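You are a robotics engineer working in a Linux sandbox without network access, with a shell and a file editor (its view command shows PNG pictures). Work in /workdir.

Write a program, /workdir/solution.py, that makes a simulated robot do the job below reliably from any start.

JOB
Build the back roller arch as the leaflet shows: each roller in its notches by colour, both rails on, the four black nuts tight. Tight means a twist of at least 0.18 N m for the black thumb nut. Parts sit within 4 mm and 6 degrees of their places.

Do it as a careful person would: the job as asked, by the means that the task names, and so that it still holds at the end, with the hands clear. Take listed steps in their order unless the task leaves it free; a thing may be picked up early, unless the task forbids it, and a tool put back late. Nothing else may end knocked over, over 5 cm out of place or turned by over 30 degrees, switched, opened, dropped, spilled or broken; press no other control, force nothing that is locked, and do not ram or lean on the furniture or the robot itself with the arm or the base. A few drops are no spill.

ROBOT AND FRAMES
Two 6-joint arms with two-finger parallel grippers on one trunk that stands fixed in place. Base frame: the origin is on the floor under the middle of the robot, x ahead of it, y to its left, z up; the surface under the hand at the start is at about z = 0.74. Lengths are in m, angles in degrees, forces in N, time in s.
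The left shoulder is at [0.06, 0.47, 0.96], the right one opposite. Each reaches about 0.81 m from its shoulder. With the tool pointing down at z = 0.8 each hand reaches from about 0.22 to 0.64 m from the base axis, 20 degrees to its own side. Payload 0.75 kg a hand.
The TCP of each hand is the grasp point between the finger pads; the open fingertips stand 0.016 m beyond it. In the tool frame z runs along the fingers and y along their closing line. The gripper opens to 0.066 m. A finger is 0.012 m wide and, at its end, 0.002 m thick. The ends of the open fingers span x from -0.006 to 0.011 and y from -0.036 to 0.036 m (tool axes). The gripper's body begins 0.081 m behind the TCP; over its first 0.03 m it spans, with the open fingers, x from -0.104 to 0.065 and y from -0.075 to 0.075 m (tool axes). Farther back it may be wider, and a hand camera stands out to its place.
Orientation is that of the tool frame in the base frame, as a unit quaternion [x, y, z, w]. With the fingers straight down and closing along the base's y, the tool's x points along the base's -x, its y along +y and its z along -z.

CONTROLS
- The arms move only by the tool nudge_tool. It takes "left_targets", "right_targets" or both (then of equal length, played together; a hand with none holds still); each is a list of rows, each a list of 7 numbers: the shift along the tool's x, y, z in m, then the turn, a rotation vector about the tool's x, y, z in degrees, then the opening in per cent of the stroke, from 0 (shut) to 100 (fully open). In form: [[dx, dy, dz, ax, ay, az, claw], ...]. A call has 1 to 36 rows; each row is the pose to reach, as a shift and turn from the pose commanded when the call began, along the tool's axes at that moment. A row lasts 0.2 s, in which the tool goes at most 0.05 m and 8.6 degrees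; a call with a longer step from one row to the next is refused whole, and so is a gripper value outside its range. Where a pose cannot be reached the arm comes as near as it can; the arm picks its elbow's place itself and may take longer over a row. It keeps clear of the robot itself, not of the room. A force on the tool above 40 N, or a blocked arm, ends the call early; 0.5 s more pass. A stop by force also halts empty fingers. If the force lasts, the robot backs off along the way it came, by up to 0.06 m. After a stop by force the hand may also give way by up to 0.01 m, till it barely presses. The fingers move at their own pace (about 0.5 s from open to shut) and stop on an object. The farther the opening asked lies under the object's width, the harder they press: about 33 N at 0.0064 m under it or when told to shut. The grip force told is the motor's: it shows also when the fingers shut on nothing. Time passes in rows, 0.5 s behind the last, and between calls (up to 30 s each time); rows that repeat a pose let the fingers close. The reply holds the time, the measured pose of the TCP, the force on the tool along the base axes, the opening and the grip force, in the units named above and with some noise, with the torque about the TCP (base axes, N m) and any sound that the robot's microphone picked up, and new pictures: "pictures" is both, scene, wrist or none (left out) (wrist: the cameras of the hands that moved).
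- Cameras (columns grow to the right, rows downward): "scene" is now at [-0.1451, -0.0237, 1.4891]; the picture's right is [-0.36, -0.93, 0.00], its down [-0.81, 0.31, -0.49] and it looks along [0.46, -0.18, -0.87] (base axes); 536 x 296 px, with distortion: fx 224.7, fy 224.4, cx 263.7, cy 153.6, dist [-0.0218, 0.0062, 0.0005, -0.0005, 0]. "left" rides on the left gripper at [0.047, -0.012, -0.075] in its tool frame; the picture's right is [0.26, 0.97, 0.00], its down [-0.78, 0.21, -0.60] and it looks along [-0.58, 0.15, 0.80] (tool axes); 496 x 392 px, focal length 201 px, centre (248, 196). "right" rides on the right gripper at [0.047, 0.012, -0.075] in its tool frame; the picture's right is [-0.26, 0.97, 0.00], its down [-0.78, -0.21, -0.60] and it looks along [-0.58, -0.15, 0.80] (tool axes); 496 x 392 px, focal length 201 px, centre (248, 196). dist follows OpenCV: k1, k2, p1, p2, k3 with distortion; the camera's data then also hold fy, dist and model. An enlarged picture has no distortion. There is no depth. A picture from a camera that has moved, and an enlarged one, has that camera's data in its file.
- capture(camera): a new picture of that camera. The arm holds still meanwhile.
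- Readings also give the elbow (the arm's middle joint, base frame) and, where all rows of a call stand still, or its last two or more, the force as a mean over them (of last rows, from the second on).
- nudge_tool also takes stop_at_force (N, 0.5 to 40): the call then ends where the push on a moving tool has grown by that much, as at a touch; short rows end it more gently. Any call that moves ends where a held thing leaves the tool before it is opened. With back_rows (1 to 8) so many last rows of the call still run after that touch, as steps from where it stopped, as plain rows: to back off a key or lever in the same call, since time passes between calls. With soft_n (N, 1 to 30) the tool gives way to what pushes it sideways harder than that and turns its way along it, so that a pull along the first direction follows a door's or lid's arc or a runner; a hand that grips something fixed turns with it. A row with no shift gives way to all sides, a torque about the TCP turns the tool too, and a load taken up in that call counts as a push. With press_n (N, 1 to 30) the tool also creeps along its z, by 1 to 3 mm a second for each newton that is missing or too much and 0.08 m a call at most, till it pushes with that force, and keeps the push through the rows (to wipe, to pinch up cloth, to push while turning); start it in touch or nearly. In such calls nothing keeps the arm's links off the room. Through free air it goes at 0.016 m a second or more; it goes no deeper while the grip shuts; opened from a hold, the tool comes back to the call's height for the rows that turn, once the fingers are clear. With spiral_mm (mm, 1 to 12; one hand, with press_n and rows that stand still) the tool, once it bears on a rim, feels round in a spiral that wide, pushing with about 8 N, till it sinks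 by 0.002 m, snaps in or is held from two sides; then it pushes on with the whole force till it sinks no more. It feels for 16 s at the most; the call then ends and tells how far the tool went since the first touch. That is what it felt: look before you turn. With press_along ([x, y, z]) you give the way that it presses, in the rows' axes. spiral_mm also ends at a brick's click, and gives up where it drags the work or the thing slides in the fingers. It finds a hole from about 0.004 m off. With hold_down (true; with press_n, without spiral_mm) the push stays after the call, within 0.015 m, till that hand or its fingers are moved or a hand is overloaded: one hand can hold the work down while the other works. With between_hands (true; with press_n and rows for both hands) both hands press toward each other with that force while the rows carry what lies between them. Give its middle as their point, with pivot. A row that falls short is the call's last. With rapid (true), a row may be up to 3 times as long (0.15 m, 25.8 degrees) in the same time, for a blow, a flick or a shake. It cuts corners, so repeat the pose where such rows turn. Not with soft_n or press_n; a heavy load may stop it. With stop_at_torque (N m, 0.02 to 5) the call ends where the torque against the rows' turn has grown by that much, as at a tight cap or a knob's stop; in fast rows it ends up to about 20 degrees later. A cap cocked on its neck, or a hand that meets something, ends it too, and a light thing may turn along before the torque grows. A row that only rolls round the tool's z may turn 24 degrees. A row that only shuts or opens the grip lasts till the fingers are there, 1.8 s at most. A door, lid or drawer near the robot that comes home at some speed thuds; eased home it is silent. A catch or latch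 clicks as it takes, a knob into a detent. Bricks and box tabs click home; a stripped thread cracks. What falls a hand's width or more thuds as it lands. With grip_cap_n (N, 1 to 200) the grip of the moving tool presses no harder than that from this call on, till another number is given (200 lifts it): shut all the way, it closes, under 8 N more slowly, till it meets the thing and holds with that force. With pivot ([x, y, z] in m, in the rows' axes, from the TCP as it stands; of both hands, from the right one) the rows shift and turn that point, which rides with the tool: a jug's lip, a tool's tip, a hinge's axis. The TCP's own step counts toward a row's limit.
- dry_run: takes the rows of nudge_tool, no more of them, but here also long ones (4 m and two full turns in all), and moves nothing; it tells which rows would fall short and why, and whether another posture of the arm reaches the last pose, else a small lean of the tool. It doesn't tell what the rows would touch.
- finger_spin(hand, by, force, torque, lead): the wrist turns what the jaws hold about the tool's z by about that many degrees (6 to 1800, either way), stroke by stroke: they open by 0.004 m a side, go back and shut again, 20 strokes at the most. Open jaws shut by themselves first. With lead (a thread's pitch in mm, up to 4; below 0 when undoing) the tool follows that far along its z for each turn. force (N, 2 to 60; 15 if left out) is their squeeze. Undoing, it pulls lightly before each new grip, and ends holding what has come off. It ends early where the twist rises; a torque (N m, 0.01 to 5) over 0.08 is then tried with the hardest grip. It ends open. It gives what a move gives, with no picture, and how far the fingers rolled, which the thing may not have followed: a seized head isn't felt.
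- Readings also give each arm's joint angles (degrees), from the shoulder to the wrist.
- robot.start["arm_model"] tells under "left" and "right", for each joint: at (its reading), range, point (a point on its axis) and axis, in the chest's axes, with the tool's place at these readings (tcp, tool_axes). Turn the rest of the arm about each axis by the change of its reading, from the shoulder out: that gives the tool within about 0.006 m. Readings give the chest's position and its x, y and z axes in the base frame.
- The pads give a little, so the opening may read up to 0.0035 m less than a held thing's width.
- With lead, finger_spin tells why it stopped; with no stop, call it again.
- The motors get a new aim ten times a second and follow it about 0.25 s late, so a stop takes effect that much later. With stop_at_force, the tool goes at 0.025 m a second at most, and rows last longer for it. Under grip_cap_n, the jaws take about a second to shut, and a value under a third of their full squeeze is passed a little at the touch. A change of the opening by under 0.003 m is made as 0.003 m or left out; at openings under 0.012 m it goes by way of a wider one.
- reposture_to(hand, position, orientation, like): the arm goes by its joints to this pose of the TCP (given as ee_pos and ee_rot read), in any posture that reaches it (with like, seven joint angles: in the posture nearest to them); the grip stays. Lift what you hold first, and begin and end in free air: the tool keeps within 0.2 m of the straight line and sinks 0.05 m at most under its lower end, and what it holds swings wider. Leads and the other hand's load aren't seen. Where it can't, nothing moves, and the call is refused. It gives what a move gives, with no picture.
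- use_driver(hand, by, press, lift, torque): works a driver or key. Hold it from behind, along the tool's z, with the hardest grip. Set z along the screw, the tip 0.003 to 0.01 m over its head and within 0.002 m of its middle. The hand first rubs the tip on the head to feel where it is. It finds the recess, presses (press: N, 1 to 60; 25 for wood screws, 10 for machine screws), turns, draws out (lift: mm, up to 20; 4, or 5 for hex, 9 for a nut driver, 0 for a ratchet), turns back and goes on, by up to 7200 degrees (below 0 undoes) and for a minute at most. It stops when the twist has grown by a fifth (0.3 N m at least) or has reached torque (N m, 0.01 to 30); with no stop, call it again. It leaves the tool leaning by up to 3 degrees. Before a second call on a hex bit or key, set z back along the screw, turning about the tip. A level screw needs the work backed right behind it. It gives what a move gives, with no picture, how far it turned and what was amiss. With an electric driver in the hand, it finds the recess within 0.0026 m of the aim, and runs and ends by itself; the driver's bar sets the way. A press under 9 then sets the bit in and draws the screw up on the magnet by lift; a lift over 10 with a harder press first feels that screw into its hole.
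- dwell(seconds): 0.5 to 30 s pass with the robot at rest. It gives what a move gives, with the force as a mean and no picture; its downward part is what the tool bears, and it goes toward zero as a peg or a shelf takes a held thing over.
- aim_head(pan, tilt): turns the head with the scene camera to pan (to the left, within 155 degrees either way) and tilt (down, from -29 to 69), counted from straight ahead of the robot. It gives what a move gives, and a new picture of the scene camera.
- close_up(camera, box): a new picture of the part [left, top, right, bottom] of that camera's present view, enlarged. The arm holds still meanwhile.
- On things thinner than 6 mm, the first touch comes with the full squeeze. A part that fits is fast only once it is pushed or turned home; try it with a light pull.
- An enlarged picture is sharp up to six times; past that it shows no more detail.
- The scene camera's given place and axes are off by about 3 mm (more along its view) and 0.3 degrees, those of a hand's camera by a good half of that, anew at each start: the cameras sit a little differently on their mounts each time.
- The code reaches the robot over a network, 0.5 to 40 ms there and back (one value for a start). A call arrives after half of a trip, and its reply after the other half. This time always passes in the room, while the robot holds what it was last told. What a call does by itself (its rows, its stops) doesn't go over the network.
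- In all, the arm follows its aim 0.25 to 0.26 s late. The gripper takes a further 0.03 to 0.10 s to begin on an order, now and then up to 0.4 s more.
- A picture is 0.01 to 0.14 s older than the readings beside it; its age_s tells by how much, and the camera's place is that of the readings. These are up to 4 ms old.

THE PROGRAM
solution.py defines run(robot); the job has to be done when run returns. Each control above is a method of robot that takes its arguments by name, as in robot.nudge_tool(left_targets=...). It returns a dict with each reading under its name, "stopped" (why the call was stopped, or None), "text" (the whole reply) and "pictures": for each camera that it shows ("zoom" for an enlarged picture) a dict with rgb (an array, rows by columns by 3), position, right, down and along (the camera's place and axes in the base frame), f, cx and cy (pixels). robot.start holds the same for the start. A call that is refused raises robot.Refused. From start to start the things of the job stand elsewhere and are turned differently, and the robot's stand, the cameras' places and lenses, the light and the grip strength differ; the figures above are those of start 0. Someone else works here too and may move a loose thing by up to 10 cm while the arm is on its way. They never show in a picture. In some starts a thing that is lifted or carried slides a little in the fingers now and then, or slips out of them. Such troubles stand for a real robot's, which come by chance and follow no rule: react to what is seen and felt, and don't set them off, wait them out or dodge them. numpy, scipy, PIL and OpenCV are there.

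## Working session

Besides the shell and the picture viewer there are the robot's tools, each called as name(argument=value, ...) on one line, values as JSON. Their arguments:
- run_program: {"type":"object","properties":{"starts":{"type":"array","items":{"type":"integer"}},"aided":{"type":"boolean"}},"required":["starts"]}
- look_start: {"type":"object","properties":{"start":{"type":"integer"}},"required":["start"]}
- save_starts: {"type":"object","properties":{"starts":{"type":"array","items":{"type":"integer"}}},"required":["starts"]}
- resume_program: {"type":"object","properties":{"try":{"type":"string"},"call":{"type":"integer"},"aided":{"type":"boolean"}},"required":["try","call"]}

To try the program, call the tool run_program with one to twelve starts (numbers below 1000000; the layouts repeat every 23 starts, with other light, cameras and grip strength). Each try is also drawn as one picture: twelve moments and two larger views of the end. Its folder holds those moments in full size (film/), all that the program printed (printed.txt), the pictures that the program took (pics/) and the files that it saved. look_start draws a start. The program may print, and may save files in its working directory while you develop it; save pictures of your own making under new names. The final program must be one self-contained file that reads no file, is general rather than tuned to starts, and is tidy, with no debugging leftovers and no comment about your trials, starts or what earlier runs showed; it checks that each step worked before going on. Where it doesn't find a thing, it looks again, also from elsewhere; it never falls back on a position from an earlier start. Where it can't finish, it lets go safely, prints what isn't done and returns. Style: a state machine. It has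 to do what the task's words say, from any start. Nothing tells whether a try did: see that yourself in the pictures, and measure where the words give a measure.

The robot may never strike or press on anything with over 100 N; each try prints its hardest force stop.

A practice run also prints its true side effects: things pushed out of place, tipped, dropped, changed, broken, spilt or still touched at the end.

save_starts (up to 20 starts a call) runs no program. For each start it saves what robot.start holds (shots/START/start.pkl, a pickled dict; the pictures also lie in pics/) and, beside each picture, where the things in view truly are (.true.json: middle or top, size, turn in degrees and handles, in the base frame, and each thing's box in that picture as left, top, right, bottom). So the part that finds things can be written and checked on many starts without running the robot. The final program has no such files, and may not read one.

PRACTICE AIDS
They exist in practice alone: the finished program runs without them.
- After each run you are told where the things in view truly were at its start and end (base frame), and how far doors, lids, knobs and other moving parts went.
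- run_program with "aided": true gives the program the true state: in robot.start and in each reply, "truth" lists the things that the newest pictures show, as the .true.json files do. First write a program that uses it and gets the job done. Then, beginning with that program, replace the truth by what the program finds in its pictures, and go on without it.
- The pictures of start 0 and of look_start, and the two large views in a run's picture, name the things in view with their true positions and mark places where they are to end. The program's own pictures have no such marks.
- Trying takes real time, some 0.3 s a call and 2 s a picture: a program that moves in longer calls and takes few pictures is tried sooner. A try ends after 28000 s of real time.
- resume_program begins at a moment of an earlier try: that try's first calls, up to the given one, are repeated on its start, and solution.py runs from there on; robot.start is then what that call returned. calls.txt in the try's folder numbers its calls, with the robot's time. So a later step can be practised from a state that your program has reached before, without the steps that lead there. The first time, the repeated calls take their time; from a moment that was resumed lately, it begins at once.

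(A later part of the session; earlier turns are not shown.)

```bash
cd /workdir/dev; cat p4_vision.py; cat q23.py; cat devlog.py
```

```text
# ---------------------------------------------------------------- pictures

def ramp(x, low, high):
    return np.clip((x - low) / (high - low), 0, 1)


# How well a pixel fits each colour, from its lightness, warmth and greenness (logarithms, against the table's).
COLOURS = {
    "wood": lambda light, warm, green: ramp(warm, 0.2, 0.4) * ramp(green, -0.025, 0.01),
    "beige": lambda light, warm, green: ramp(warm, 0.15, 0.3) * ramp(green, -0.025, 0.01) * ramp(light, -0.7, 0.1),
    "brown": lambda light, warm, green: ramp(warm, 0.12, 0.3) * ramp(green, 0.005, -0.025),
    "teal": lambda light, warm, green: ramp(warm, -0.3, -0.55),
    "black": lambda light, warm, green: ramp(light, -0.15, -0.8) * ramp(np.abs(warm + 0.1), 0.35, 0.18),
}


class View:
    """A picture without distortion and the camera that took it."""

    def __init__(self, picture, camera, hand=None):
        self.camera, self.hand, self.maps = camera, hand, {}
        self.f, self.centre = picture["f"], np.array([picture["cx"], picture["cy"]])
        rgb = picture["rgb"].astype(np.float32)
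        self.size = np.array(rgb.shape[1::-1])
        logs = np.log(cv2.GaussianBlur(rgb, (0, 0), 0.8) + 4)
        self.tones = logs @ np.float32([[1 / 3, 1, -0.5], [1 / 3, 0, 1], [1 / 3, -1, -0.5]])
        table = self.table_tone()
        self.tones -= table
        levels = 140 * np.log(cv2.GaussianBlur(rgb, (0, 0), 0.7) / float(np.exp(table[0])) + 0.4)
        grey = levels @ np.float32([0.3, 0.55, 0.15])
        self.layers = np.dstack([grey, 1.4 * (levels[..., 0] - grey), 1.4 * (levels[..., 2] - grey)])

    def project(self, points):
        return points[..., :2] / np.maximum(points[..., 2:], 1e-3) * self.f + self.centre

    def rays(self, pixels):
        return np.c_[(pixels - self.centre) / self.f, np.ones(len(pixels))]

    def on_level(self, pixels, z):
        """Where these pixels' rays meet a level plane."""
        place = self.camera.pose
        rays = self.rays(pixels) @ place[:3, :3].T
        return place[:3, 3] + rays * ((z - place[2, 3]) / np.minimum(rays[:, 2], -1e-6))[:, None]

    def shows(self, points):
        """Which points (camera axes) fall within the picture and clear of the camera's own fingers."""
        pixels = self.project(points)
        shown = (points[:, 2] > 0.02) & (pixels > 3).all(1) & (pixels < self.size - 3).all(1)
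        if self.hand:
            mount = self.camera.mean
            shown &= ~self.hand.hides(mount[:3, 3], apply(mount, points), 0.5 * MM)
        return shown

    def sample(self, image, pixels):
        at = np.clip(pixels, 0, self.size - 1).astype(int)
        return image[..., at[..., 1], at[..., 0]]

    def table_tone(self):
        pixels = RANDOM.random((2500, 2)) * self.size
        hits = self.on_level(pixels, TABLE_Z)
        likely = (np.abs(hits[:, 0] - 0.55) < 0.22) & (np.abs(hits[:, 1]) < 0.5) & self.shows(self.rays(pixels))
        tones = self.sample(self.tones.transpose(2, 0, 1), pixels[likely] if likely.sum() > 50 else pixels).T
        tint = np.abs(tones[:, 1] - 0.12)
        grey = tones[tint <= max(0.12, np.percentile(tint, 30))]
        return np.median(grey[grey[:, 0] >= np.percentile(grey[:, 0], 30)], axis=0)

    def colour(self, name):
        return COLOURS[name](*self.tones.transpose(2, 0, 1))

    def covered(self, things):
        """The pixels that the fingers or these shapes at their places take up."""
        columns, rows = (np.arange(1.5, size + 1.5, 3) for size in self.size)
        rays, place = self.rays(grid(rows, columns)[:, ::-1]), self.camera.pose
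        taken = ~self.shows(rays)
        for shape, at in things:
            taken |= shape.hides(apply(inv(at), place[:3, 3]), apply(inv(at) @ place, 2 * rays), 1.5 * MM)
        return np.kron(taken.reshape(len(rows), -1), np.ones((3, 3), bool))[:self.size[1], :self.size[0]]

    def edge_maps(self, colour):
        """For eight directions across an edge, how clear an edge lies near each pixel next to that colour."""
        near = cv2.dilate(self.colour(colour), np.ones((5, 5)))
        across, down = (cv2.Sobel(self.layers, -1, *order) / 8 for order in ((1, 0), (0, 1)))
        xx, xy, yy = (across ** 2).sum(-1), (across * down).sum(-1), (down ** 2).sum(-1)
        power = [np.sqrt(np.abs(xx * np.cos(a) ** 2 + xy * np.sin(2 * a) + yy * np.sin(a) ** 2))
                 for a in np.arange(8) * np.pi / 8]
        return np.array([cv2.GaussianBlur(np.tanh(np.maximum(power[k] - 1.5 * power[k - 4], 0) / 6) * near, (0, 0), 1.8)
                         for k in range(8)])

    def nearest_edges(self, pixels, normals, sigma):
        """How far along each normal the likeliest edge lies, and how clear it is."""
        reach = int(2.5 * sigma.max()) + 2
        steps = np.arange(-reach, reach + 0.1, 0.5)
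        at = pixels[:, None] + normals[:, None] * steps[:, None] - 0.5
        aside = (normals[:, ::-1] * (-1, 1))[:, None]
        profile = sum(cv2.remap(self.layers, np.float32(at + k * aside), None, cv2.INTER_LINEAR,
                                borderMode=cv2.BORDER_REPLICATE) for k in (-1, 0, 1)) / 3
        slope = np.linalg.norm(profile[:, 2:] - profile[:, :-2], axis=-1)
        before, here, after = slope[:, :-2], slope[:, 1:-1], slope[:, 2:]
        score = (here >= before) * (here > after) * np.tanh(here / 10) * np.exp(-0.5 * (steps[2:-2] / sigma[:, None]) ** 2)
        best = np.arange(len(score)), score.argmax(1)
        a, b, c = before[best], here[best], after[best]
        offsets = steps[2:-2][best[1]] + np.clip(0.25 * (a - c) / np.minimum(a - 2 * b + c, -1e-6), -0.5, 0.5)
        return offsets, ramp(b, 2, 9) * (score[best] > 0.02)


class Fit:
    """Fits a shape's edges to a picture, from a guess of its pose (camera axes) with a covariance."""

    def __init__(self, view, shape, colour, guess, cov, covers):
        self.view, self.guess, self.prior = view, guess, np.linalg.inv(cov)
        self.shape, self.covers = shape, covers
        self.pose, self.cov, self.quality, self.count = guess, cov, 0.0, 0
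        self.choose_edges(guess)
        pixels, normals, slopes, _, shown = self.project(guess)
        if shown.sum() < 12:
            return
        doubt = np.percentile(np.sqrt(np.einsum("nij,jk,nik->n", slopes[shown], cov, slopes[shown])), 80)
        starts = [guess]
        if doubt > 3:
            starts += self.likely_starts(colour, pixels[shown], normals[shown], slopes[shown] @ np.linalg.cholesky(cov))
        best = max((self.refine(start, min(doubt, 3.5), 5) for start in starts), key=lambda result: result[0])[1]
        self.choose_edges(best)
        _, self.pose, self.cov, self.quality, self.count = self.refine(best, 1.2, 3)
        self.tint = self.coloured(colour)

    def uncovered(self, eye, points):
        seen = np.ones(len(points), bool)
        for shape, from_own in self.covers:
            seen[seen] = ~shape.hides(apply(from_own, eye), apply(from_own, points[seen]), 0.6 * MM)
        return seen

    def coloured(self, colour):
        """How well the part's colour shows where it should."""
        spots = apply(self.pose, self.shape.spots[self.uncovered(inv(self.pose)[:3, 3], self.shape.spots)])
        pixels = self.view.project(spots[self.view.shows(spots)])
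        fits = COLOURS[colour](*self.view.sample(self.view.tones.transpose(2, 0, 1), pixels))
        return fits.mean() if len(fits) > 3 else 1.0

    def choose_edges(self, place):
        eye = inv(place)[:3, 3]
        edges = self.shape.edges(eye / MM)
        points = edges[:, :3] * MM
        seen = np.abs(self.view.project(apply(place, points)) - self.view.size / 2) < self.view.size / 2 + 25
        edges, points = edges[seen.all(1)], points[seen.all(1)]
        seen = ~self.shape.hides(eye, points, -0.45 * MM)
        seen[seen] = self.uncovered(eye, points[seen])
        self.points, self.tangents = points[seen], edges[seen, 3:]

    def project(self, place):
        """The edge points' pixels, normals, motions with the pose, and pixels to a m, and which are shown."""
        points = apply(place, self.points)
        scale = self.view.f / np.maximum(points[:, 2], 0.01)
        by_shift = (place[:2, :3] - points[:, :2, None] / np.maximum(points[:, 2:, None], 0.01) * place[2, :3])
        by_shift *= scale[:, None, None]
        slopes = np.concatenate([by_shift, np.cross(self.points[:, None], by_shift)], axis=2)
        normals = unit(np.einsum("nij,nj->ni", by_shift, self.tangents))[:, ::-1] * (-1, 1)
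        return self.view.project(points), normals, slopes, scale, self.view.shows(points)

    def likely_starts(self, colour, pixels, normals, slopes):
        """Tries many poses within the doubt against the picture's edges."""
        if colour not in self.view.maps:
            self.view.maps[colour] = self.view.edge_maps(colour)
        maps = self.view.maps[colour]
        some = RANDOM.permutation(len(pixels))[:130]
        pixels, slopes = pixels[some], slopes[some].reshape(-1, 6)
        ways = np.round(np.arctan2(normals[some, 1], normals[some, 0]) / np.pi * 8).astype(int) % 8

        def score(trials):
            at = np.clip(pixels + (trials @ slopes.T).reshape(len(trials), -1, 2), 0, self.view.size - 1).astype(int)
            return maps[ways, at[..., 1], at[..., 0]].mean(1) * np.exp(-0.012 * (trials ** 2).sum(1))

        trials = RANDOM.normal(size=(4000, 6)) * 1.3
        trials = trials[np.argsort(-score(trials))[:60]]
        fine = np.linalg.cholesky(np.linalg.inv(slopes.T @ slopes / len(pixels) / 2.5 ** 2 + 4 * np.eye(6)))
        trials, scores = climb(trials, score, fine, 10)
        kept = distinct(trials, scores, lambda a, b: np.sqrt(np.mean((slopes @ (a - b)) ** 2)) > 2.5, 3)
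        return [self.guess @ untwist(np.linalg.cholesky(np.linalg.inv(self.prior)) @ trial) for trial in kept]

    def refine(self, place, doubt, rounds):
        for done in range(rounds):
            pixels, normals, slopes, scale, shown = self.project(place)
            if shown.sum() < 12:
                return 0.0, place, self.cov, 0.0, 0
            pixels, normals, slopes, scale = pixels[shown], normals[shown], slopes[shown], scale[shown]
            noise = np.hypot(0.45, 0.2 * MM * scale)
            sigma = np.hypot(1.6 * noise, doubt * 0.6 ** done)
            offsets, clear = self.view.nearest_edges(pixels, normals, sigma)
            slopes = np.einsum("ni,nij->nj", normals, slopes)
            strayed, step = twist(inv(self.guess) @ place), np.zeros(6)
            for inner in range(4):
                misses = offsets - slopes @ step
                weights = clear / (1 + (misses / sigma * (1 + 0.4 * inner)) ** 2) / noise ** 2 * min(1, 60 / len(clear))
                information = slopes.T @ (slopes * weights[:, None]) + self.prior
                step = np.linalg.solve(information, slopes.T @ (weights * offsets) - self.prior @ strayed)
            place = place @ untwist(step)
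        quality = np.mean(clear * np.exp(-0.5 * ((offsets - slopes @ step) / (1.6 * noise)) ** 2))
        merit = quality * np.exp(-0.008 * (strayed + step) @ self.prior @ (strayed + step))
        return merit, place, np.linalg.inv(information), quality, len(clear)


def climb(trials, score, steps, rounds):
    """Improves each trial by random steps that shrink."""
    scores = score(trials)
    for done in range(rounds):
        moved = trials + RANDOM.normal(size=(6,) + trials.shape) @ steps.T * 0.87 ** done
        pool = np.concatenate([trials[None], moved])
        marks = np.vstack([scores, score(moved.reshape(-1, trials.shape[1])).reshape(6, -1)])
        best = marks.argmax(0), np.arange(len(trials))
        trials, scores = pool[best], marks[best]
    return trials, scores


def distinct(trials, scores, differ, count):
    kept = []
    for trial in trials[np.argsort(-scores)]:
        if len(kept) < count and all(differ(trial, other) for other in kept):
            kept.append(trial)
    return kept


def hunt(view, shape, fits, count, tumbled):
    """Poses at which the pixels' fits are high within the shape's outline and low round it, the likeliest first.

    A trial is x, y, a lift off the table, and yaw, roll and pitch.
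    """
    pixels = np.argwhere(fits > 0.6)[:, ::-1] + 0.5
    hits = view.on_level(pixels, shape.REST_Z + 0.01)
    pixels = pixels[(np.abs(hits[:, 0] - 0.55) < 0.3) & (np.abs(hits[:, 1]) < 0.6)]
    if len(pixels) < 10:
        return []
    to_camera, eye, smooth = inv(view.camera.pose), view.camera.pose[:3, 3], cv2.GaussianBlur(fits, (0, 0), 1)
    outmost = shape.corners[ConvexHull(shape.corners).vertices]
    skin, ways = shape.skin

    def placed(trials):
        turns = Rotation.from_euler("ZXY", trials[:, 3:]).as_matrix()
        heights = shape.REST_Z + np.abs(trials[:, 2]) + outmost[:, 2].min() - (turns[:, 2] @ outmost.T).min(1)
        return np.c_[trials[:, :2], heights], turns

    def shown(points, origins, turns):
        at = view.project(points @ (to_camera[:3, :3] @ turns).transpose(0, 2, 1) + apply(to_camera, origins)[:, None])
        return np.where(((at > 0) & (at < view.size)).all(-1), view.sample(smooth, at), 0.4)

    def score(trials):
        at = placed(trials)
        outline = np.abs(np.einsum("ni,nij->nj", unit(eye - at[0]), at[1]) @ ways.T) < 0.4
        contrast = 0.5 * shown(skin - 3 * MM * ways, *at) - 0.7 * shown(skin + 4 * MM * ways, *at)
        return 0.5 * shown(shape.spots, *at).mean(1) + (contrast * outline).sum(1) / outline.sum(1) - np.abs(trials[:, 2])

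    trials = np.zeros((24000 if tumbled else 8000, 6))
    trials[:, 3] = RANDOM.random(len(trials)) * 2 * np.pi
    if tumbled:
        tumbles = RANDOM.choice(shape.TUMBLES, len(trials)) * DEG
        trials[:, 4:] = RANDOM.normal(tumbles[:, :2], tumbles[:, 2:])
        trials[:, 2] = np.maximum(0, RANDOM.uniform(-0.1, 0.065, len(trials)))
    origins, turns = placed(trials)
    spots = origins + np.einsum("nij,nj->ni", turns, RANDOM.choice(shape.spots, len(trials)))
    trials[:, :2] = (view.on_level(RANDOM.choice(pixels, len(trials)), spots[:, 2]) - spots)[:, :2]
    trials = trials[np.argsort(-shown(shape.spots, *placed(trials)).mean(1))[:len(trials) // 4]]
    size = np.abs(shape.spots).max(0)
    turn = 0.004 / np.maximum(size, 0.02)
    steps = np.r_[0.004, 0.004, 0.004 * tumbled, turn.min(), turn[1] * tumbled, turn[0] * tumbled * (shape is not ROLLER)]
    trials = trials[np.argsort(-score(trials))]
    cells = np.round(trials[:, :2] / 0.03) @ (1, 1000)
    crowded = np.tril(cells[:1500, None] == cells[:1500]).sum(1) > (60 if tumbled else 15)
    trials, scores = climb(trials[:1500][~crowded][:300], score, np.diag(steps), 12)
    places = np.array([pose(*at) for at in zip(*placed(trials))])
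    return distinct(places[scores > 0.35], scores[scores > 0.35], shape.differs, count)

import sys
from lg import *
np.set_printoptions(precision=1,suppress=True,linewidth=200)
N=notes(sys.argv[1]);a,b=int(sys.argv[2]),int(sys.argv[3])
for n in N:
    if a<=n[1]<=b and n[0]=='fit' and n[2]==sys.argv[4]: print(n[1],'q%.2f'%n[3],n[4],'tint%.2f'%n[10],n[6])
    if a<=n[1]<=b and n[0]=='track' and n[2]==sys.argv[4]: print('   track',n[1],round(n[3],2),n[4])


# ---------------------------------------------------------------- DEV ONLY
import pickle, time, traceback
np.set_printoptions(precision=2, suppress=True, linewidth=200)
class Log:
    def __init__(s,robot):
        s.robot=robot; s.start=robot.start; s.Refused=robot.Refused; s.log=[('start',{},s.strip(robot.start))]; s.n=0; s.notes=[]; s.last=robot.start; s.t=0
    def strip(s,r):
        r=dict(r); r['pictures']={c:{k:(v if k!='rgb' else cv2.imencode('.png',v)[1]) for k,v in p.items()} for c,p in (r.get('pictures') or {}).items()}; return r
    def __getattr__(s,name):
        def f(**kw):
            r=getattr(s.robot,name)(**kw);r['_pic']=s.n+1;[p.__setitem__('n',s.n+1) for p in (r.get('pictures') or {}).values()]; s.n+=1; s.last=r; s.t=r.get('t',s.t)
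            if r.get('stopped'): dbg('   !! stopped',s.n,r['stopped'])
            s.log.append((name,kw,s.strip(r))); return r
        return f
    def save(s): pickle.dump(s.log,open('log.pkl','wb')); pickle.dump(s.notes,open('notes.pkl','wb'))
LOG=None
def say(*a): print(f'[{LOG.n} t{LOG.t:.0f}]',*[f'{x:.2f}' if isinstance(x,float) else x for x in a])
def truth(name,r=None): return [t for t in (r or LOG.last).get('truth',[]) if name in t['name']]
def mmdeg(T): return twist(T)/[MM,MM,MM,DEG,DEG,DEG]
_obs=Bench.observe
def _observe(self,view,part):
    before=inv(view.camera.pose)@part.pose
    fit=_obs(self,view,part)
    if fit.count:
        px,_,_,_,sh=fit.project(fit.pose)
        LOG.notes.append(('fit',view.n,part.name,fit.quality,fit.count,px[sh].astype(np.float32),mmdeg(inv(before)@fit.pose),np.sqrt(np.diag(fit.cov))/[MM,MM,MM,DEG,DEG,DEG],fit.pose,fit.points[sh].astype(np.float32),fit.tint))
    return fit
Bench.observe=_observe
_vi=View.__init__
def _vinit(self,picture,*a):
    self.n=picture.get('n',0);_vi(self,picture,*a)
View.__init__=_vinit
_tr=Bench.track
def _track(self,views,part,*shifts):
    p0=part.pose;q=_tr(self,views,part,*shifts)
    LOG.notes.append(('track',views[-1].n,part.name,q,mmdeg(inv(p0)@part.pose),'held' if isinstance(part.parent,Arm) else 'seated' if part.parent else 'loose'))
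    return q
Bench.track=_track
DBG=None
def dbg(*a):
    global DBG
    if DBG is None: DBG=open('dbg.txt','w')
    print(f'[{LOG.n} t{LOG.t:.0f}]',*[f'{x:.2f}' if isinstance(x,float) else str(x).replace('\n','') for x in a],file=DBG,flush=True)
say=dbg
def wrapm(cls,name,show):
    f=getattr(cls,name)
    def g(self,*a,**k):
        r=f(self,*a,**k);dbg(cls.__name__+'.'+name,*show(self,r,*a));return r
    setattr(cls,name,g)
_print=print
def print(*a,**k):
    if 'file' not in k and LOG: dbg('PRINT',*a);_print(f'[{LOG.n}]',*a,**k)
    else: _print(*a,**k)
lastq=lambda n=2:np.array([x[3] for x in LOG.notes if x[0]=='track'][-n:])
wrapm(Bench,'look_from_head',lambda s,r:['missing',[p.name for p in s.parts if not p.found]])
wrapm(Bench,'look_from_above',lambda s,r,*a:[a,'missing',[p.name for p in s.parts if not p.found]])
wrapm(FrameShift,'best_place',lambda s,r:[mmdeg(s.frame.pose),None if r is None else mmdeg(r)])
wrapm(EndDraw,'work',lambda s,r:[s.arm.side,mmdeg(s.frame.pose),[round(s.wanted(a)*1000) for a in s.bench.arms.values()]])
wrapm(FrameShift,'work',lambda s,r:[mmdeg(s.frame.pose)])
wrapm(Skill,'sight',lambda s,r:[s.part.name,lastq()])
wrapm(Skill,'pick',lambda s,r,*a:[s.part.name,s.arm.side,s.arm.gap*1000,s.part.pose[:3,3]*1000])
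wrapm(Skill,'follow_held',lambda s,r,*a:[lastq(),'in hand',(inv(PINCH)@s.part.mean@s.grip.tool@PINCH)[:3,3]*1000 if isinstance(s,RailFit) else (inv(PINCH)@s.part.mean)[:3,3]*1000,'d',[x for x in LOG.notes if x[0]=='track'][-1][4].round(1),
   'miss',(s.axle_misses() if isinstance(s,RollerFit) else s.hole_misses() if isinstance(s,RailFit) else s.miss() if isinstance(s,NutFit) else np.zeros(1)).ravel().round(4)*1000])
def lean(t): return round(180-tilt_of(t)/DEG)
def wayinfo(s,w): return [w.seat.name,w.arm.side,'cost',float(w.cost),'grip',[g is w.grip for g in s.GRIPS].index(True),'lean',lean(w.part.pose@w.taking),lean(w.placing if not isinstance(w.placing,tuple) else w.placing[0]),round(w.placing[1]/DEG) if isinstance(w.placing,tuple) else '']
wrapm(Skill,'plan',lambda s,r,*a:wayinfo(s,r))
wrapm(NutFit,'regrip',lambda s,r,*a:[lastq(),s.miss()*1000,'off',mmdeg(inv(r)@s.arm.pose).round(1),s.arm.gap*1000,'frame',mmdeg(s.frame.pose)[[0,1,5]].round(1)])
_ls=Skill.leave_seated
def _leave(s):
    dbg('SEATED',s.seat.name,lastq(),mmdeg(inv(s.place)@s.part.pose).round(1));_ls(s)
Skill.leave_seated=_leave
def main(robot): Job(robot).run();print('t',LOG.t,'cpu',round(time.process_time()))
def run(robot):
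    global LOG
    LOG=robot=Log(robot)
    try: main(robot)
    except Exception: traceback.print_exc(file=__import__('sys').stdout)
    finally: robot.save()
wrapm(Bench,'inspect',lambda s,r,p,pt:[p.name,pt*1000,p.found,mmdeg(p.pose).round(),'tilt',round(tilt_of(p.pose)/DEG)])
_finds=Bench.finds
def _f(s,view,part,count,tumbled):
    if tumbled and hasattr(LOG,'log') and LOG.__class__.__name__=='Log':
        st=dict(arms={k:(a.mean.copy(),a.q.copy(),a.gap,a.base.mean,a.camera.mean) for k,a in s.arms.items()},cov=s.belief.cov.astype(np.float64).copy(),head=s.head.mean,sc=s.scene_camera.mean,
                parts=[(p.found,p.pose,p.parent is s.frame) for p in s.parts],part=s.parts.index(part),cam=next((k for k,a in s.arms.items() if a.camera is view.camera),'scene'),n=view.n)
        LOG.notes.append(('state',view.n,st))
    r=_finds(s,view,part,count,tumbled)
    if tumbled: dbg('finds',view.n,part.name,[(round(float(f.quality),2),(f.place[:3,3]*1000).round().astype(int).tolist(),round(tilt_of(f.place)/DEG)) for f in r[:4]])
    return r
Bench.finds=_f
import io,base64,zlib
SHAPES=dict(FRAME=FRAME,ROLLER=ROLLER,RAIL=RAIL,NUT=NUT)
def freeze(job):
    class P(pickle.Pickler):
        def persistent_id(s,o):
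            if o is job.robot: return 'robot'
            if isinstance(o,Shape): return next(k for k,v in SHAPES.items() if v is o)
            if isinstance(o,type) and globals().get(o.__name__) is o and o.__name__ not in('Counter',): return 'class '+o.__name__
    f=io.BytesIO();d=dict(job.__dict__,skill=None);ov=job.bench.__dict__.pop('overview',None);P(f).dump(d);job.bench.overview=ov
    return zlib.compress(f.getvalue())
def thaw(robot,blob):
    class U(pickle.Unpickler):
        def persistent_load(s,k): return robot if k=='robot' else globals()[k[6:]] if k.startswith('class ') else SHAPES[k]
    job=Job(robot) if 0 else Job.__new__(Job);job.__dict__=U(io.BytesIO(zlib.decompress(blob))).load()
    return job
_decide=Job.decide
def _dec(s):
    if isinstance(LOG,Log):
        try: LOG.notes.append(('job',LOG.n,freeze(s)))
        except Exception as e: dbg('freeze failed',e)
    return _decide(s)
Job.decide=_dec
```

```bash
cd /workdir/dev; sed -n 1,330p p7_skills.py
```

```text
# ---------------------------------------------------------------- handling

PITCHES = np.arange(0, 41, 5) * DEG
SPINS = [pose(turn=(0, 0, turn)) for turn in np.arange(0, 360, 15) * DEG]

# The tool's pose in a part's axes, a cost, the part's width there, and the openings to come and to leave with.
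Grip = namedtuple("Grip", "tool cost width opening release")
# An arm and a grip, with the tool's poses in the axes of the part as it lies and of the seat.
Way = namedtuple("Way", "cost arm grip part taking seat placing")


def effort(arm, *tools):
    """What it costs an arm to work at these poses."""
    return 4 * arm.strain(*tools, *(raised(tool, 0.05) for tool in tools))


def against(miss):
    """The sideways shift with which to press a part on again after it has missed its seat by so much."""
    return np.clip(-0.7 * miss, -2 * MM, 2 * MM) * (1, 1, 0)


def aligned(tool, held, place, axis):
    """The pose next to this one at which the held part has its origin and one axis as the place has them."""
    has, wanted = (tool @ held.mean)[:3, axis], place[:3, axis]
    tool = pose(turn=np.cross(has, wanted) * np.sign(has @ wanted)) @ tool
    return shifted(tool, place[:3, 3] - (tool @ held.mean)[:3, 3])


class Skill:
    """What the steps share: choosing a way, picking a part up, following it in the fingers and letting it go."""
    GRIPS, GUISES = [], []  # the guises are the turns after which the part looks the same
    DETOUR, DEAREST = 6, 25

    def __init__(self, bench):
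        self.bench, self.frame, self.arms = bench, bench.frame, list(bench.arms.values())
        self.way = self.arm = self.grip = self.part = self.seat = self.taken_at = None

    @property
    def place(self):
        return self.frame.pose @ self.seat.place

    def handling(self, arm, grip, place, opening, *ignored):
        """The cost of the easiest way to hold a part at this place, and the tool's pose in the place's axes."""
        options = []
        for guise in self.GUISES:
            tool = place @ guise @ grip.tool
            lean = np.pi - tilt_of(tool)
            if lean < 60 * DEG:
                aside = arm.heading(tool) - arm.bearing(tool[:3, 3])
                options.append((effort(arm, tool) + 1.5 * lean + 0.3 * aside ** 2, guise @ grip.tool))
        best = np.inf, None
        for cost, tool in sorted(options, key=lambda option: option[0]):
            if cost < best[0]:
                best = min(best, (cost + self.bench.clash(place @ tool, opening, *ignored), tool), key=lambda way: way[0])
        return best

    def placing(self, arm, grip, seat):
        return self.handling(arm, grip, self.frame.pose @ seat.place, grip.release)

    def ways(self, parts, seats):
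        """All ways that cost little more than the seat would from the best place to take the part."""
        ways, floors, failures = [], {}, self.bench.failures
        for arm, grip in itertools.product(self.arms, self.GRIPS):
            takings = [self.handling(arm, grip, part.pose, grip.opening, part) for part in parts]
            for seat in seats:
                cost, placing = self.placing(arm, grip, seat)
                cost += grip.cost + seat.cost + failures[seat, arm, id(grip)]
                floors[seat] = min(floors.get(seat, np.inf), cost)
                ways += [Way(cost + more + failures[part, arm, id(grip)] + 4 * apart(part.pose, self.frame.pose @ seat.place),
                             arm, grip, part, taking, seat, placing) for part, (more, taking) in zip(parts, takings)]
        return [way for way in ways if way.cost < floors[way.seat] + self.DETOUR + 10 * way.part.relays]

    def plan(self, parts, seats):
        """Pairs the parts with the seats and gives the way for the easiest pair."""
        best = {}
        for way in sorted(self.ways(parts, seats), key=lambda way: way.cost):
            if way.cost < self.DEAREST:
                best.setdefault((parts.index(way.part), seats.index(way.seat)), way)
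        costs = np.full((len(parts), len(seats)), 100.0)
        for pair, way in best.items():
            costs[pair] = way.cost
        paired = [best[pair] for pair in zip(*linear_sum_assignment(costs)) if pair in best]
        for part in parts:
            part.awkward = not paired
        self.way = way = cheapest(paired, "next place")
        self.arm, self.grip, self.part, self.seat = way.arm, way.grip, way.part, way.seat
        return way

    def sight(self):
        """Makes sure that the part still lies where the hand is heading."""
        if not self.bench.track(self.bench.look(self.arm), self.part, STILL, NUDGED[self.part.shape]) > GONE:
            self.lose("is not where it was")

    def grasp(self, taking):
        """Shuts the fingers on the part with the tool at this pose in the part's axes."""
        arm, part = self.arm, self.part
        if not part.parent:
            self.bench.park(self.bench.other(arm))
        arm.claw, near = self.grip.opening, backed(taking, 0.035)
        arm.travel(raised(part.pose @ near, 0.05))
        self.sight()
        arm.go(part.pose @ near)
        self.sight()
        arm.settle(part.pose @ near, 1 * MM)
        arm.go(part.pose @ taking)
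        self.bench.track(self.bench.look(arm), part, STILL, NUDGED[part.shape])
        arm.settle(part.pose @ taking, 1.5 * MM, 3)
        arm.set_claw(0, 4)
        self.check_grip()

    def pick(self, taking):
        arm, part = self.arm, self.part
        self.grasp(taking)
        self.taken_at, pads = arm.pose, arm.pose @ PINCH
        between = inv(pads) @ part.pose
        between[1, 3] -= (between @ taking @ PINCH)[1, 3]
        part.put(pads @ between, spread((2, 0.25, 2), (1.5, 3, 1.5), inv(between)), arm)

    def holds(self):
        least, most = self.grip.width
        return least < self.arm.gap < most

    def check_grip(self):
        if not self.holds():
            self.lose("is not between the fingers")

    def lose(self, how):
        self.part.lose()
        raise Trouble(f"the {self.part.name} {how}")

    def follow_held(self, views):
        """Follows the part as it may have slid between the pads."""
        self.check_grip()
        pads = inv(self.part.mean) @ PINCH
        slides = [spread((s, 0.05 * s, s), (0.3 * s, s, 0.3 * s), pads) for s in (0.2, 2.5, 8)]
        if self.bench.track(views, self.part, *slides) < SURE:
            raise Trouble(f"the {self.part.name} has swung round in the fingers")

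    def watch(self):
        self.follow_held(self.bench.look(self.arm))

    def lift(self, height):
        start = self.arm.pose
        self.arm.go(raised(start, height))
        if self.arm.pose[2, 3] - start[2, 3] < height / 3:
            self.let_go()
            self.withdraw()
            self.lose("does not come free")
        self.watch()

    def carry(self, *stops):
        """Takes the held part by these poses to the last one, no higher than the things on the way need."""
        arm, shape = self.arm, self.part.shape
        load = np.vstack([apply(self.part.mean, np.vstack([shape.corners, shape.spots])), fingers(OPEN / 2).probes[::7]])
        for z in np.arange(max(arm.pose[2, 3], stops[-1][2, 3]), CLEAR_Z + 0.05, 0.01).tolist() + [CLEAR_Z + 0.05]:
            way = [arm.above(tool, z) for tool in (arm.pose, *stops)]
            tools = [blend(a, b, share) for a, b in zip(way, way[1:]) for share in np.linspace(0, 1, 25)]
            if self.bench.clearance(np.vstack([apply(tool, load) for tool in tools]), self.part) > 0.014:
                break
        arm.go_by(way + [stops[-1]], 0.02)
        self.watch()

    def let_go(self):
        self.arm.go(self.arm.pose)
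        self.arm.set_claw(self.grip.release, 3)
        self.taken_at = None
        self.frame.loosen(spread((0.6, 0.6, 0), (0, 0, 0.2)))

    def withdraw(self):
        back = backed(self.arm.pose, 0.03)
        self.arm.go_by([back, raised(back, 0.02)], 0.009)

    def leave_seated(self):
        self.part.put(self.place, IN_SEAT[self.part.shape], self.frame)
        self.seat.part, self.seat.done = self.part, True

    def abandon(self):
        """Notes that this way has failed, and puts what is still in the hand back where it was taken."""
        self.bench.failures.update((what, self.arm, id(self.grip)) for what in (self.part, self.seat))
        back, self.taken_at = self.taken_at, None
        if back is not None and self.arm.gap > 0.003:
            self.bench.other(self.arm).back_off()
            self.bench.park(self.bench.other(self.arm))
            self.arm.travel(raised(back, 0.03), 0.02)
            self.arm.go(back, 0.005)


class FrameShift(Skill):
    """Slides the empty frame by its near wall to where both arms reach its studs well."""

    def best_place(self):
        bench, now = self.bench, self.frame.pose
        rest = grid((-32, 0, 32), (-62, 62), [0]) * MM
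        things = [(apply(part.pose, rest if part.shape is ROLLER else part.shape.spots),
                   0.007 if part.shape is ROLLER else 0.026) for part in bench.parts[1:] if part.found]
        points = np.concatenate([some[:, 0] + 1j * some[:, 1] for some, _ in things])
        firsts = np.cumsum([0] + [len(some) for some, _ in things[:-1]])
        steps = grid(np.arange(-0.14, 0.001, 0.004), np.arange(-0.06, 0.061, 0.006), np.arange(-22, 23, 2) * DEG)

        def placed(share):
            moved = steps * share + (now[0, 3], now[1, 3], yaw_of(now))
            return moved[:, :1] + 1j * moved[:, 1:2], np.exp(1j * moved[:, 2:])

        def clearance(middle, way):
            local = (points - middle) / way
            return np.minimum.reduceat(np.hypot(np.maximum(np.abs(local.real) - FRAME.LENGTH * MM, 0),
                                                np.maximum(np.abs(local.imag) - FRAME.OUTER * MM, 0)), firsts, axis=1)

        least = np.minimum([margin for _, margin in things], clearance(*placed(0))[0] - 0.002)
        free = np.all([(clearance(*placed(share)) >= least).all(1) for share in (0.25, 0.5, 0.75, 1)], axis=0)
        middle, way = placed(1)
        far_studs = middle + way * (np.array([1, -1]) * FRAME.STUD[0] - 1j * FRAME.STUD[1]) * MM
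        reaches = np.abs(far_studs - [complex(*shoulder(side)[:2]) for side in SIDES])
        moves = np.linalg.norm(steps * (1, 1, 0.18), axis=1)
        costs = np.maximum(reaches, 0.57).max(1) + 0.3 * reaches.mean(1) + 0.1 * moves + 0.1 * np.abs(way.real[:, 0])
        best = np.argmin(np.where(free, costs, np.inf))
        if costs[best] < costs[np.argmin(moves)] - 0.008:
            return flat(middle[best, 0].real, middle[best, 0].imag, np.angle(way[best, 0]))
        return None

    def work(self):
        goal, self.part = self.best_place(), self.frame
        if goal is None:
            return
        options = []
        for arm, u, pitch in itertools.product(self.arms, (0, 48, 96), PITCHES):
            point = np.array([u * SIDES[arm.side], FRAME.STUD[1], FRAME.FLAT + arc(u) - 8]) * MM
            tool = tool_pose(point, np.pi * (arm.side == "left"), pitch)
            options.append((effort(arm, self.frame.pose @ tool, goal @ tool) + 2 * pitch + u / 96, arm, tool))
        cost, self.arm, tool = cheapest(options, "frame")
        self.grip = Grip(tool, cost, (0.0127, 0.0187), 0.034, 0.024)
        self.pick(tool)
        try:
            self.arm.go(goal @ inv(self.frame.mean), 0.008)
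            self.follow_held([self.bench.hand_view(self.arm)])
            self.arm.go(goal @ inv(self.frame.mean), 0.004)
            self.let_go()
        finally:
            now = self.frame.pose
            self.frame.put(flat(now[0, 3], now[1, 3], yaw_of(now)), ON_TABLE[FRAME])
        self.withdraw()
        self.sight()


class EndDraw(Skill):
    """Draws an end of the loaded frame nearer by its near stud, for the work at its far stud."""
    GRIPS = [Grip(tool_pose((0, 0, 0), 0, pitch), 0, (0.0015, 0.009), 0.02, 0.02) for pitch in PITCHES]
    GUISES = SPINS
    EASY_REACH = 0.59
    LIMIT = 0.042  # from the stud to where the rollers lay; the empty rest has then given way by 0.016

    def stud(self, arm, v):
        return pose(np.array([SIDES[arm.side] * FRAME.STUD[0], v * FRAME.STUD[1], FRAME.STUD_TOP - 6]) * MM)

    def wanted(self, arm):
        """How far this arm's end is to come."""
        far, near = (self.frame.pose @ self.stud(arm, v) for v in (-1, 1))
        excess = np.linalg.norm((far[:3, 3] - shoulder(arm.side))[:2]) - self.EASY_REACH
        homes = sorted((part.home for part in self.bench.rollers), key=lambda home: apart(home, near))
        room = near[0, 3] - np.median([home[0, 3] for home in homes[:3]]) - self.LIMIT
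        return min(1.3 * excess, room, 0.06)

    def work(self):
        self.arm = arm = max(self.arms, key=self.wanted)
        stud, self.part = self.stud(arm, 1), self.frame
        _, tool, self.grip = cheapest([(*self.handling(arm, grip, self.frame.pose @ stud, grip.opening), grip)
                                       for grip in self.GRIPS], "near stud")
        self.grasp(stud @ tool)
        start, other_end = arm.pose, apply(self.frame.pose, (-stud[0, 3], 0, 0))
        arm.go(shifted(start, self.wanted(arm) * self.frame.pose[:3, 1]), 0.003)
        self.let_go()
        way = (arm.pose - start)[:3, 3] @ self.frame.pose[:3, 1]
        self.frame.mean = turned(self.frame.pose, other_end, way / (2 * stud[0, 3]))
        self.frame.loosen(NUDGED[FRAME])
        self.withdraw()
        self.sight()


class RollerFit(Skill):
    """Carries a roller by its waist, or else by a ball, and lowers its axle into a pair of notches."""
    GRIPS = [Grip(backed(tool_pose((0, 0, 0), np.pi / 2, pitch), -0.004), abs(pitch - 5 * DEG), (0.018, 0.032),
                  0.040, 0.037) for pitch in PITCHES[:4]]
    GRIPS += [Grip(tool_pose((0, -ROLLER.BALL_AT * MM, 0), np.pi / 2, pitch), 4, (0.038, 0.046), 0.053, 0.048)
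              for pitch in PITCHES[1::2]]
    GUISES = [end @ pose(turn=(0, roll, 0)) for end in (pose(), HALF_TURN) for roll in np.arange(-42, 43, 7) * DEG]

    def over_seat(self, height):
        return raised(aligned(self.place @ self.way.placing, self.part, self.place, 1), height)

    def reconsider(self):
        """Chooses the hand's lean at the seat anew for the way the roller has come to sit in the fingers."""
        tool = self.grip.tool @ inv(self.place @ self.way.placing) @ self.over_seat(0)
        _, placing = cheapest([self.placing(self.arm, self.grip._replace(tool=tool), self.seat)], self.seat.name)
        self.way = self.way._replace(placing=placing)

    def axle_misses(self):
        """How far the axle is from its seat in each notch (frame axes)."""
        now = inv(self.place) @ self.part.pose
        ends = np.outer((1, -1), (0, FRAME.STUD[1] * MM, 0))
        return apply(now, ends * np.sign(now[1, 1])) - ends

    def in_notches(self, aside, along, above):
        misses = self.axle_misses()
        return (np.abs(misses[:, :2]) < (aside, along)).all() and (misses[:, 2] < above).all()

    def lower(self):
        """Gives whether the axle went down into both notches."""
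        for _ in range(3):
            self.arm.go(self.over_seat(0.019), 0.008)
            self.arm.settle(self.over_seat(0.019), 1 * MM)
            self.watch()
            if np.abs(self.axle_misses()[:, :2]).max() < 1.8 * MM:
                break
        self.seat.tried, aside = True, np.zeros(3)
        for height in (0.005, 0.006, 0.008):
            self.arm.go(shifted(self.over_seat(0.001), aside), 0.005)
            self.watch()
            if self.in_notches(0.003, 0.004, height):
                return True
            aside = against((self.part.pose - self.place)[:3, 3])
        return False

    def work(self, seats):
        self.pick(self.plan(self.bench.spares(seats[0]), seats).taking)
        self.lift(0.05)
        self.reconsider()
        self.carry(self.over_seat(0.045))
        if not any(self.lower() for _ in range(3)):
            raise Trouble(f"the {self.part.name} does not go into its notches")
        self.let_go()
```

```bash
cd /workdir/dev; sed -n 330,640p p7_skills.py
```

```text
        self.let_go()
        self.part.put(self.place, IN_SEAT[ROLLER])
        self.withdraw()
        views = self.bench.look(self.arm)
        self.part.put(self.place, IN_SEAT[ROLLER], self.frame)
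        quality = self.bench.track(views, self.part, STILL, spread(7, (7, 0, 7)))
        if not quality > SURE or not self.in_notches(0.0045, 0.0065, 0.008):
            self.lose("is not in its notches")
        self.leave_seated()


class RailFit(Skill):
    """Holds a rail near one end and threads it on two studs, far end first, while the other hand watches."""
    GRIPS = [Grip(tool_pose(np.array([146, 0, arc(146) + 5.5]) * MM, np.pi, pitch), 2 * abs(pitch - 25 * DEG),
                  (0.012, 0.018), 0.036, 0.022) for pitch in PITCHES[1:7]]
    GUISES = [pose(), HALF_TURN]
    STUD = (FRAME.STUD_TOP - FRAME.FLAT) * MM

    @staticmethod
    def end_for(arm):
        """The turn that points a seat's x toward the end that this arm holds."""
        return HALF_TURN if arm.side == "right" else pose()

    def placing(self, arm, grip, seat):
        tool = self.end_for(arm) @ grip.tool
        return 3 * effort(arm, self.frame.pose @ seat.place @ tool), tool

    def lengthwise(self):
        return self.place @ self.end_for(self.arm)

    def over_seat(self, far, near):
        """The tool's pose with the rail's two holes so high above their seats."""
        slope = np.arcsin((far - near) / (2 * RAIL.HOLE * MM))
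        return self.lengthwise() @ pose((0, 0, (far + near) / 2), (0, slope, 0)) @ inv(self.part.mean)

    def hole_misses(self):
        """How far the far and the near hole are from their seats."""
        holes = np.outer((-1, 1), (RAIL.HOLE * MM, 0, 0))
        return apply(inv(self.lengthwise()) @ self.part.pose, holes) - holes

    def far_stud(self):
        return apply(self.lengthwise(), (-RAIL.HOLE * MM, 0, self.STUD))

    def swing_round(self, target):
        """Turns the rail where it is clear of the leaflet, then carries it to the target."""
        start = self.arm.pose
        nearer = min((start, target), key=lambda tool: tool[0, 3])[:3, 3] - (0.015, 0, 0)
        self.carry(pose(nearer, start[:3, :3]), pose(nearer, target[:3, :3]), target)

    def bring_watcher(self):
        self.watcher, options = self.bench.other(self.arm), []
        for aside, pitch in itertools.product(np.arange(-60, 61, 15) * DEG, PITCHES[5:]):
            tool = backed(tool_pose(self.far_stud(), yaw_of(self.lengthwise()) + aside, pitch), 0.085)
            options.append((effort(self.watcher, tool) + abs(aside) + 2 * abs(pitch - 30 * DEG), tool))
        self.watcher.claw = OPEN
        self.watcher.travel(cheapest(options, "far stud")[1])

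    def watch_both(self, close=False):
        views = self.bench.look(self.arm, self.watcher)
        self.follow_held(views + ([self.bench.hand_view(self.watcher, self.far_stud())] if close else []))

    def line_up(self, hole, far, near):
        """Hovers till that hole is over its stud."""
        for _ in range(5):
            self.arm.go(self.over_seat(far, near), 0.004)
            self.watch_both(close=hole == 0)
            if np.linalg.norm(self.hole_misses()[hole, :2]) < 1 * MM:
                break

    def press_on(self, hole, far, near):
        """Lowers the rail, slides it on the stud's end if need be, and gives whether that hole went over the stud."""
        aside = np.zeros(3)
        for _ in range(3):
            self.arm.go(shifted(self.over_seat(far, near), aside), 0.004)
            self.watch_both()
            miss = self.hole_misses()[hole]
            if miss[2] < self.STUD - 3 * MM:
                return np.linalg.norm(miss[:2]) < 2.5 * MM
            aside = against(self.lengthwise()[:3, :3] @ miss)
        return False

    def thread(self):
        """Gives whether both holes went over their studs."""
        self.arm.go(self.over_seat(0.029, 0.034), 0.005)
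        self.watch_both()
        self.line_up(0, 0.024, 0.030)
        self.seat.tried = True
        if not self.press_on(0, 0.012, 0.026):
            return False
        for _ in range(3):
            self.line_up(1, 0.009, 0.024)
            if self.press_on(1, 0.006, 0.011):
                return self.press_on(0, 0.002, 0.003)
        return False

    def work(self, seats):
        way = self.plan(self.bench.spares(seats[0]), seats)
        self.part.put(self.part.pose @ way.taking @ inv(way.grip.tool), ON_TABLE[RAIL])
        self.pick(way.grip.tool)
        self.lift(0.03)
        self.swing_round(self.over_seat(0.05, 0.055))
        self.fit()

    def take_over(self, rail, seats):
        """Takes the free end of a rail that the other hand holds out."""
        self.arms, self.GUISES = [self.bench.other(rail.parent)], [pose()]
        self.pick(self.plan([rail], seats).taking)
        self.taken_at = self.frame.pose @ pose((0, 0.12, 0.012)) @ self.way.placing  # on the empty rest

    def fit(self):
        self.bring_watcher()
        self.watch_both(close=True)
        if not any(self.thread() for _ in range(5)):
            raise Trouble("the rail does not go over the studs")
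        self.let_go()
        self.part.put(self.place, IN_SEAT[RAIL])
        self.withdraw()
        views = self.bench.look(self.arm, self.watcher)
        self.part.put(self.place, IN_SEAT[RAIL], self.frame)
        if not self.bench.track(views, self.part, STILL) > SURE:
            self.lose("does not lie on its wall")
        self.leave_seated()


class NutFit(Skill):
    """Sets a nut on a stud, runs it down stroke by stroke and tightens it."""
    GRIPS = [Grip(tool_pose((0, 0, 0.011), 0, pitch), 0, (0.0215, 0.0275), 0.042, 0.034) for pitch in PITCHES]
    GUISES = SPINS
    STUD = (FRAME.STUD_TOP - FRAME.FLAT - RAIL.THICK) * MM
    LEAD, TIGHT = 1 * MM, 0.28
    bias = np.zeros(3)  # how far off the stud the hand turns, against the frame's creeping

    def knob_grip(self, place, heading, pitch):
        """Holds the knob so high that the open fingertips pass over the rail's rise."""
        return tool_pose(apply(place, (0, 0, 0.0118 + 0.003 * np.sin(pitch))), heading, pitch)

    def headings(self, arm, place, pitch):
        """The range of headings through which an arm can turn a nut at this place, from the highest down."""
        middle = arm.bearing(place[:3, 3])

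        def fine(turn):
            tool = self.knob_grip(place, middle + turn, pitch)
            return arm.strain(tool) < 0.33 and self.bench.clearance(apply(tool, GRIPPER_BODY)) > 5 * MM

        ends = [list(itertools.takewhile(fine, way * np.arange(0, 111, 5) * DEG)) for way in (1, -1)]
        return (middle + ends[0][-1], ends[0][-1] - ends[1][-1]) if ends[0] else (middle, 0)

    def best_stroke(self, arm, place):
        """The pitch, first heading and span of the best stroke."""
        strokes = [(pitch, *self.headings(arm, place, pitch)) for pitch in PITCHES]
        return max(strokes, key=lambda stroke: min(stroke[2], 130 * DEG) - 2.5 * stroke[0] - 9 * (stroke[2] == 0))

    def placing(self, arm, grip, seat):
        place, pitch = self.frame.pose @ seat.place, PITCHES[[other is grip for other in self.GRIPS]][0]
        first, span = self.headings(arm, place, pitch)
        span = min(span, 120 * DEG)
        first = min(first, arm.bearing(place[:3, 3]) + span / 2)
        return 2 / span + pitch if span else np.inf, (inv(place) @ self.knob_grip(place, first, pitch), span)

    def over_stud(self, height):
        return raised(aligned(self.place @ self.first_grip, self.part, self.place, 2), self.STUD + height)

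    def miss(self):
        return (inv(self.place) @ self.part.pose)[:3, 3]

    def lower(self):
        """Gives whether the nut went over the stud's end."""
        for _ in range(4):
            self.arm.go(self.over_stud(0.003), 0.004)
            self.arm.settle(self.over_stud(0.003), 0.5 * MM, 5)
            self.watch()
            if np.linalg.norm(self.miss()[:2]) < 0.9 * MM:
                break
        self.seat.tried, aside = True, np.zeros(3)
        for _ in range(3):
            self.arm.go(shifted(self.over_stud(-0.006), aside), 0.002)
            self.arm.go(self.arm.pose, press=3)
            self.watch()
            if self.miss()[2] < self.STUD - 4.8 * MM:
                return np.linalg.norm(self.miss()[:2]) < 2.5 * MM
            aside = against((self.part.pose - self.place)[:3, 3])
        return False

    def start(self, seats):
        way = self.plan(self.bench.spares(seats[0]), seats)
        self.first_grip, span = way.placing
        self.pick(way.taking)
        self.lift(0.03)
        self.follow_held([self.bench.hand_view(self.arm, apply(self.part.pose, (0, 0, 0.01)))])
        self.carry(self.over_stud(0.02))
        self.arm.go(self.over_stud(0.009))
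        self.watch()
        if not any(self.lower() for _ in range(5)):
            raise Trouble("the nut does not go onto the stud")
        grip, height = self.over_stud(self.miss()[2] - self.STUD), self.miss()[2]
        self.part.put(raised(self.place, height), spread((0.2, 0.2, 1), 0.3), self.frame)
        self.seat.part = self.part
        self.stroke(grip, span)
        self.let_go()

    def screwed(self, grip, turn):
        return turned(grip, self.place[:3, 3] + self.bias, -turn)

    def stroke(self, grip, span):
        """Turns the nut clockwise from this grip. Gives whether the twist rose on the way."""
        rate = (4 if span < 121 * DEG else 7.3) * DEG
        tools = [self.screwed(grip, span * share) for share in eased(span / rate)]
        tools = itertools.takewhile(lambda tool: np.isfinite(self.arm.strain(tool)), tools)
        path = [self.arm.reach(tool) for tool in tools] or [self.arm.q]
        try:
            self.arm.follow(path, press=1, stop_at_torque=0.15)
        except Stopped as stop:
            if "torque" not in str(stop):
                raise
            return True
        finally:
            done = abs(wrap(yaw_of(self.arm.pose @ inv(grip)) + span / 2) - span / 2)
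            self.part.mean = raised(self.part.mean, -min(self.LEAD * done / (2 * np.pi), max(self.miss()[2], 0)))
        return False

    def regrip(self, heading, pitch, anchor):
        """Brings the open fingers round the nut to a new heading and shuts them. Gives the tool's pose."""
        arm = self.arm
        grip = self.knob_grip(self.part.pose, heading, pitch)
        if apart(arm.pose, grip) < 0.03:
            now, lean = arm.heading(arm.pose), np.pi - tilt_of(arm.pose @ PINCH)
            shares = eased(np.hypot(heading - now, 2 * (pitch - lean)) / (7.5 * DEG))
            arm.follow([arm.reach(self.knob_grip(self.part.pose, now + (heading - now) * share,
                                                 lean + (pitch - lean) * share)) for share in shares])
        else:
            self.bench.park(self.bench.other(arm))
            arm.claw = self.grip.release
            arm.travel(raised(grip, 0.03))
            self.bench.look(arm)
            arm.go(self.knob_grip(self.part.pose, heading, pitch))
        self.part.put(raised(self.place, max(self.miss()[2], 0)), spread((0.2, 0.2, 0.5), 0.3), self.frame)
        self.bench.look(arm)
        self.bias = np.clip(0.3 * (anchor - self.place[:3, 3]), -1.5 * MM, 1.5 * MM) * (1, 1, 0)
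        grip = shifted(self.knob_grip(self.part.pose, heading, pitch), self.bias)
        arm.settle(grip, 1 * MM, 4)
        if apart(arm.pose, grip) > 4.5 * MM:  # a fingertip stands on the knob
            arm.go_by([raised(grip, 0.012), grip], 0.004)
        arm.set_claw(0, 3)
        if not self.holds():
            self.seat.part = None
            self.lose("is not on its stud")
        return grip

    def twist(self):
        """The clockwise twist that the hand puts on the nut, by the torques about the upright and the tool's axis."""
        return (self.arm.torque[2] - self.arm.torque @ self.arm.pose[:3, 2]) / 2

    def tighten(self, grip, span):
        """Turns on in small steps till the nut is tight or the stroke ends. Gives the greatest twist."""
        seen = []
        for turn in np.arange(5 * DEG, min(span, 105 * DEG), 3.5 * DEG):
            self.arm.go(self.screwed(grip, turn), 0.03, press=1)
            seen.append(self.twist())
            if len(seen) > 1 and np.mean(seen[-2:]) > self.TIGHT:
                break
        say('tighten', np.round(np.array(seen) * 100).astype(int))
        return max(np.convolve(seen, (0.5, 0.5)))

    def tight(self, twists):
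        """Fingers that slip round the knob still take it on a little, so three lesser twists do as well as one."""
        return max(twists, default=0) > 0.8 * self.TIGHT or np.greater(twists, 0.65 * self.TIGHT).sum() > 2

    def screw(self, seat):
        self.seat, self.part, self.grip = seat, seat.part, self.GRIPS[0]
        strokes = [(self.best_stroke(arm, self.place), arm) for arm in self.arms]
        (pitch, first, span), self.arm = max(strokes, key=lambda way: way[0][2] - way[0][0])
        say('stroke', self.arm.side, pitch / DEG, first / DEG, span / DEG)
        if span == 0:
            raise Trouble(f"no way to turn the {seat.name}")
        anchor, resists, low_strokes, twists = self.place[:3, 3], False, 0, []
        middle = self.arm.bearing(anchor)
        for _ in range(int(10 * 2 * np.pi / min(span, 120 * DEG))):
            used = min(span, (220 if self.miss()[2] > 1.6 * MM else 120) * DEG)
            grip = self.regrip(np.clip(middle + used / 2, first - span + used, first), pitch, anchor)
            if (resists or low_strokes > 7) and self.miss()[2] < 1.5 * MM:
                twists.append(self.tighten(grip, used))
                resists = twists[-1] > 0.5 * self.TIGHT
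            else:
                resists = self.stroke(grip, used)
                low_strokes += self.miss()[2] < 0.3 * MM
                if resists: say('resists', self.miss() * 1000)
            self.let_go()
            if self.tight(twists):
                self.leave_seated()
                self.arm.go(raised(self.arm.pose, 0.03))
                return
        raise Trouble(f"the {seat.name} does not come tight")

    def work(self, seats):
        self.seat = next((seat for seat in seats if seat.part), None)
        if not self.seat:
            self.start(seats)
        self.screw(self.seat)
```

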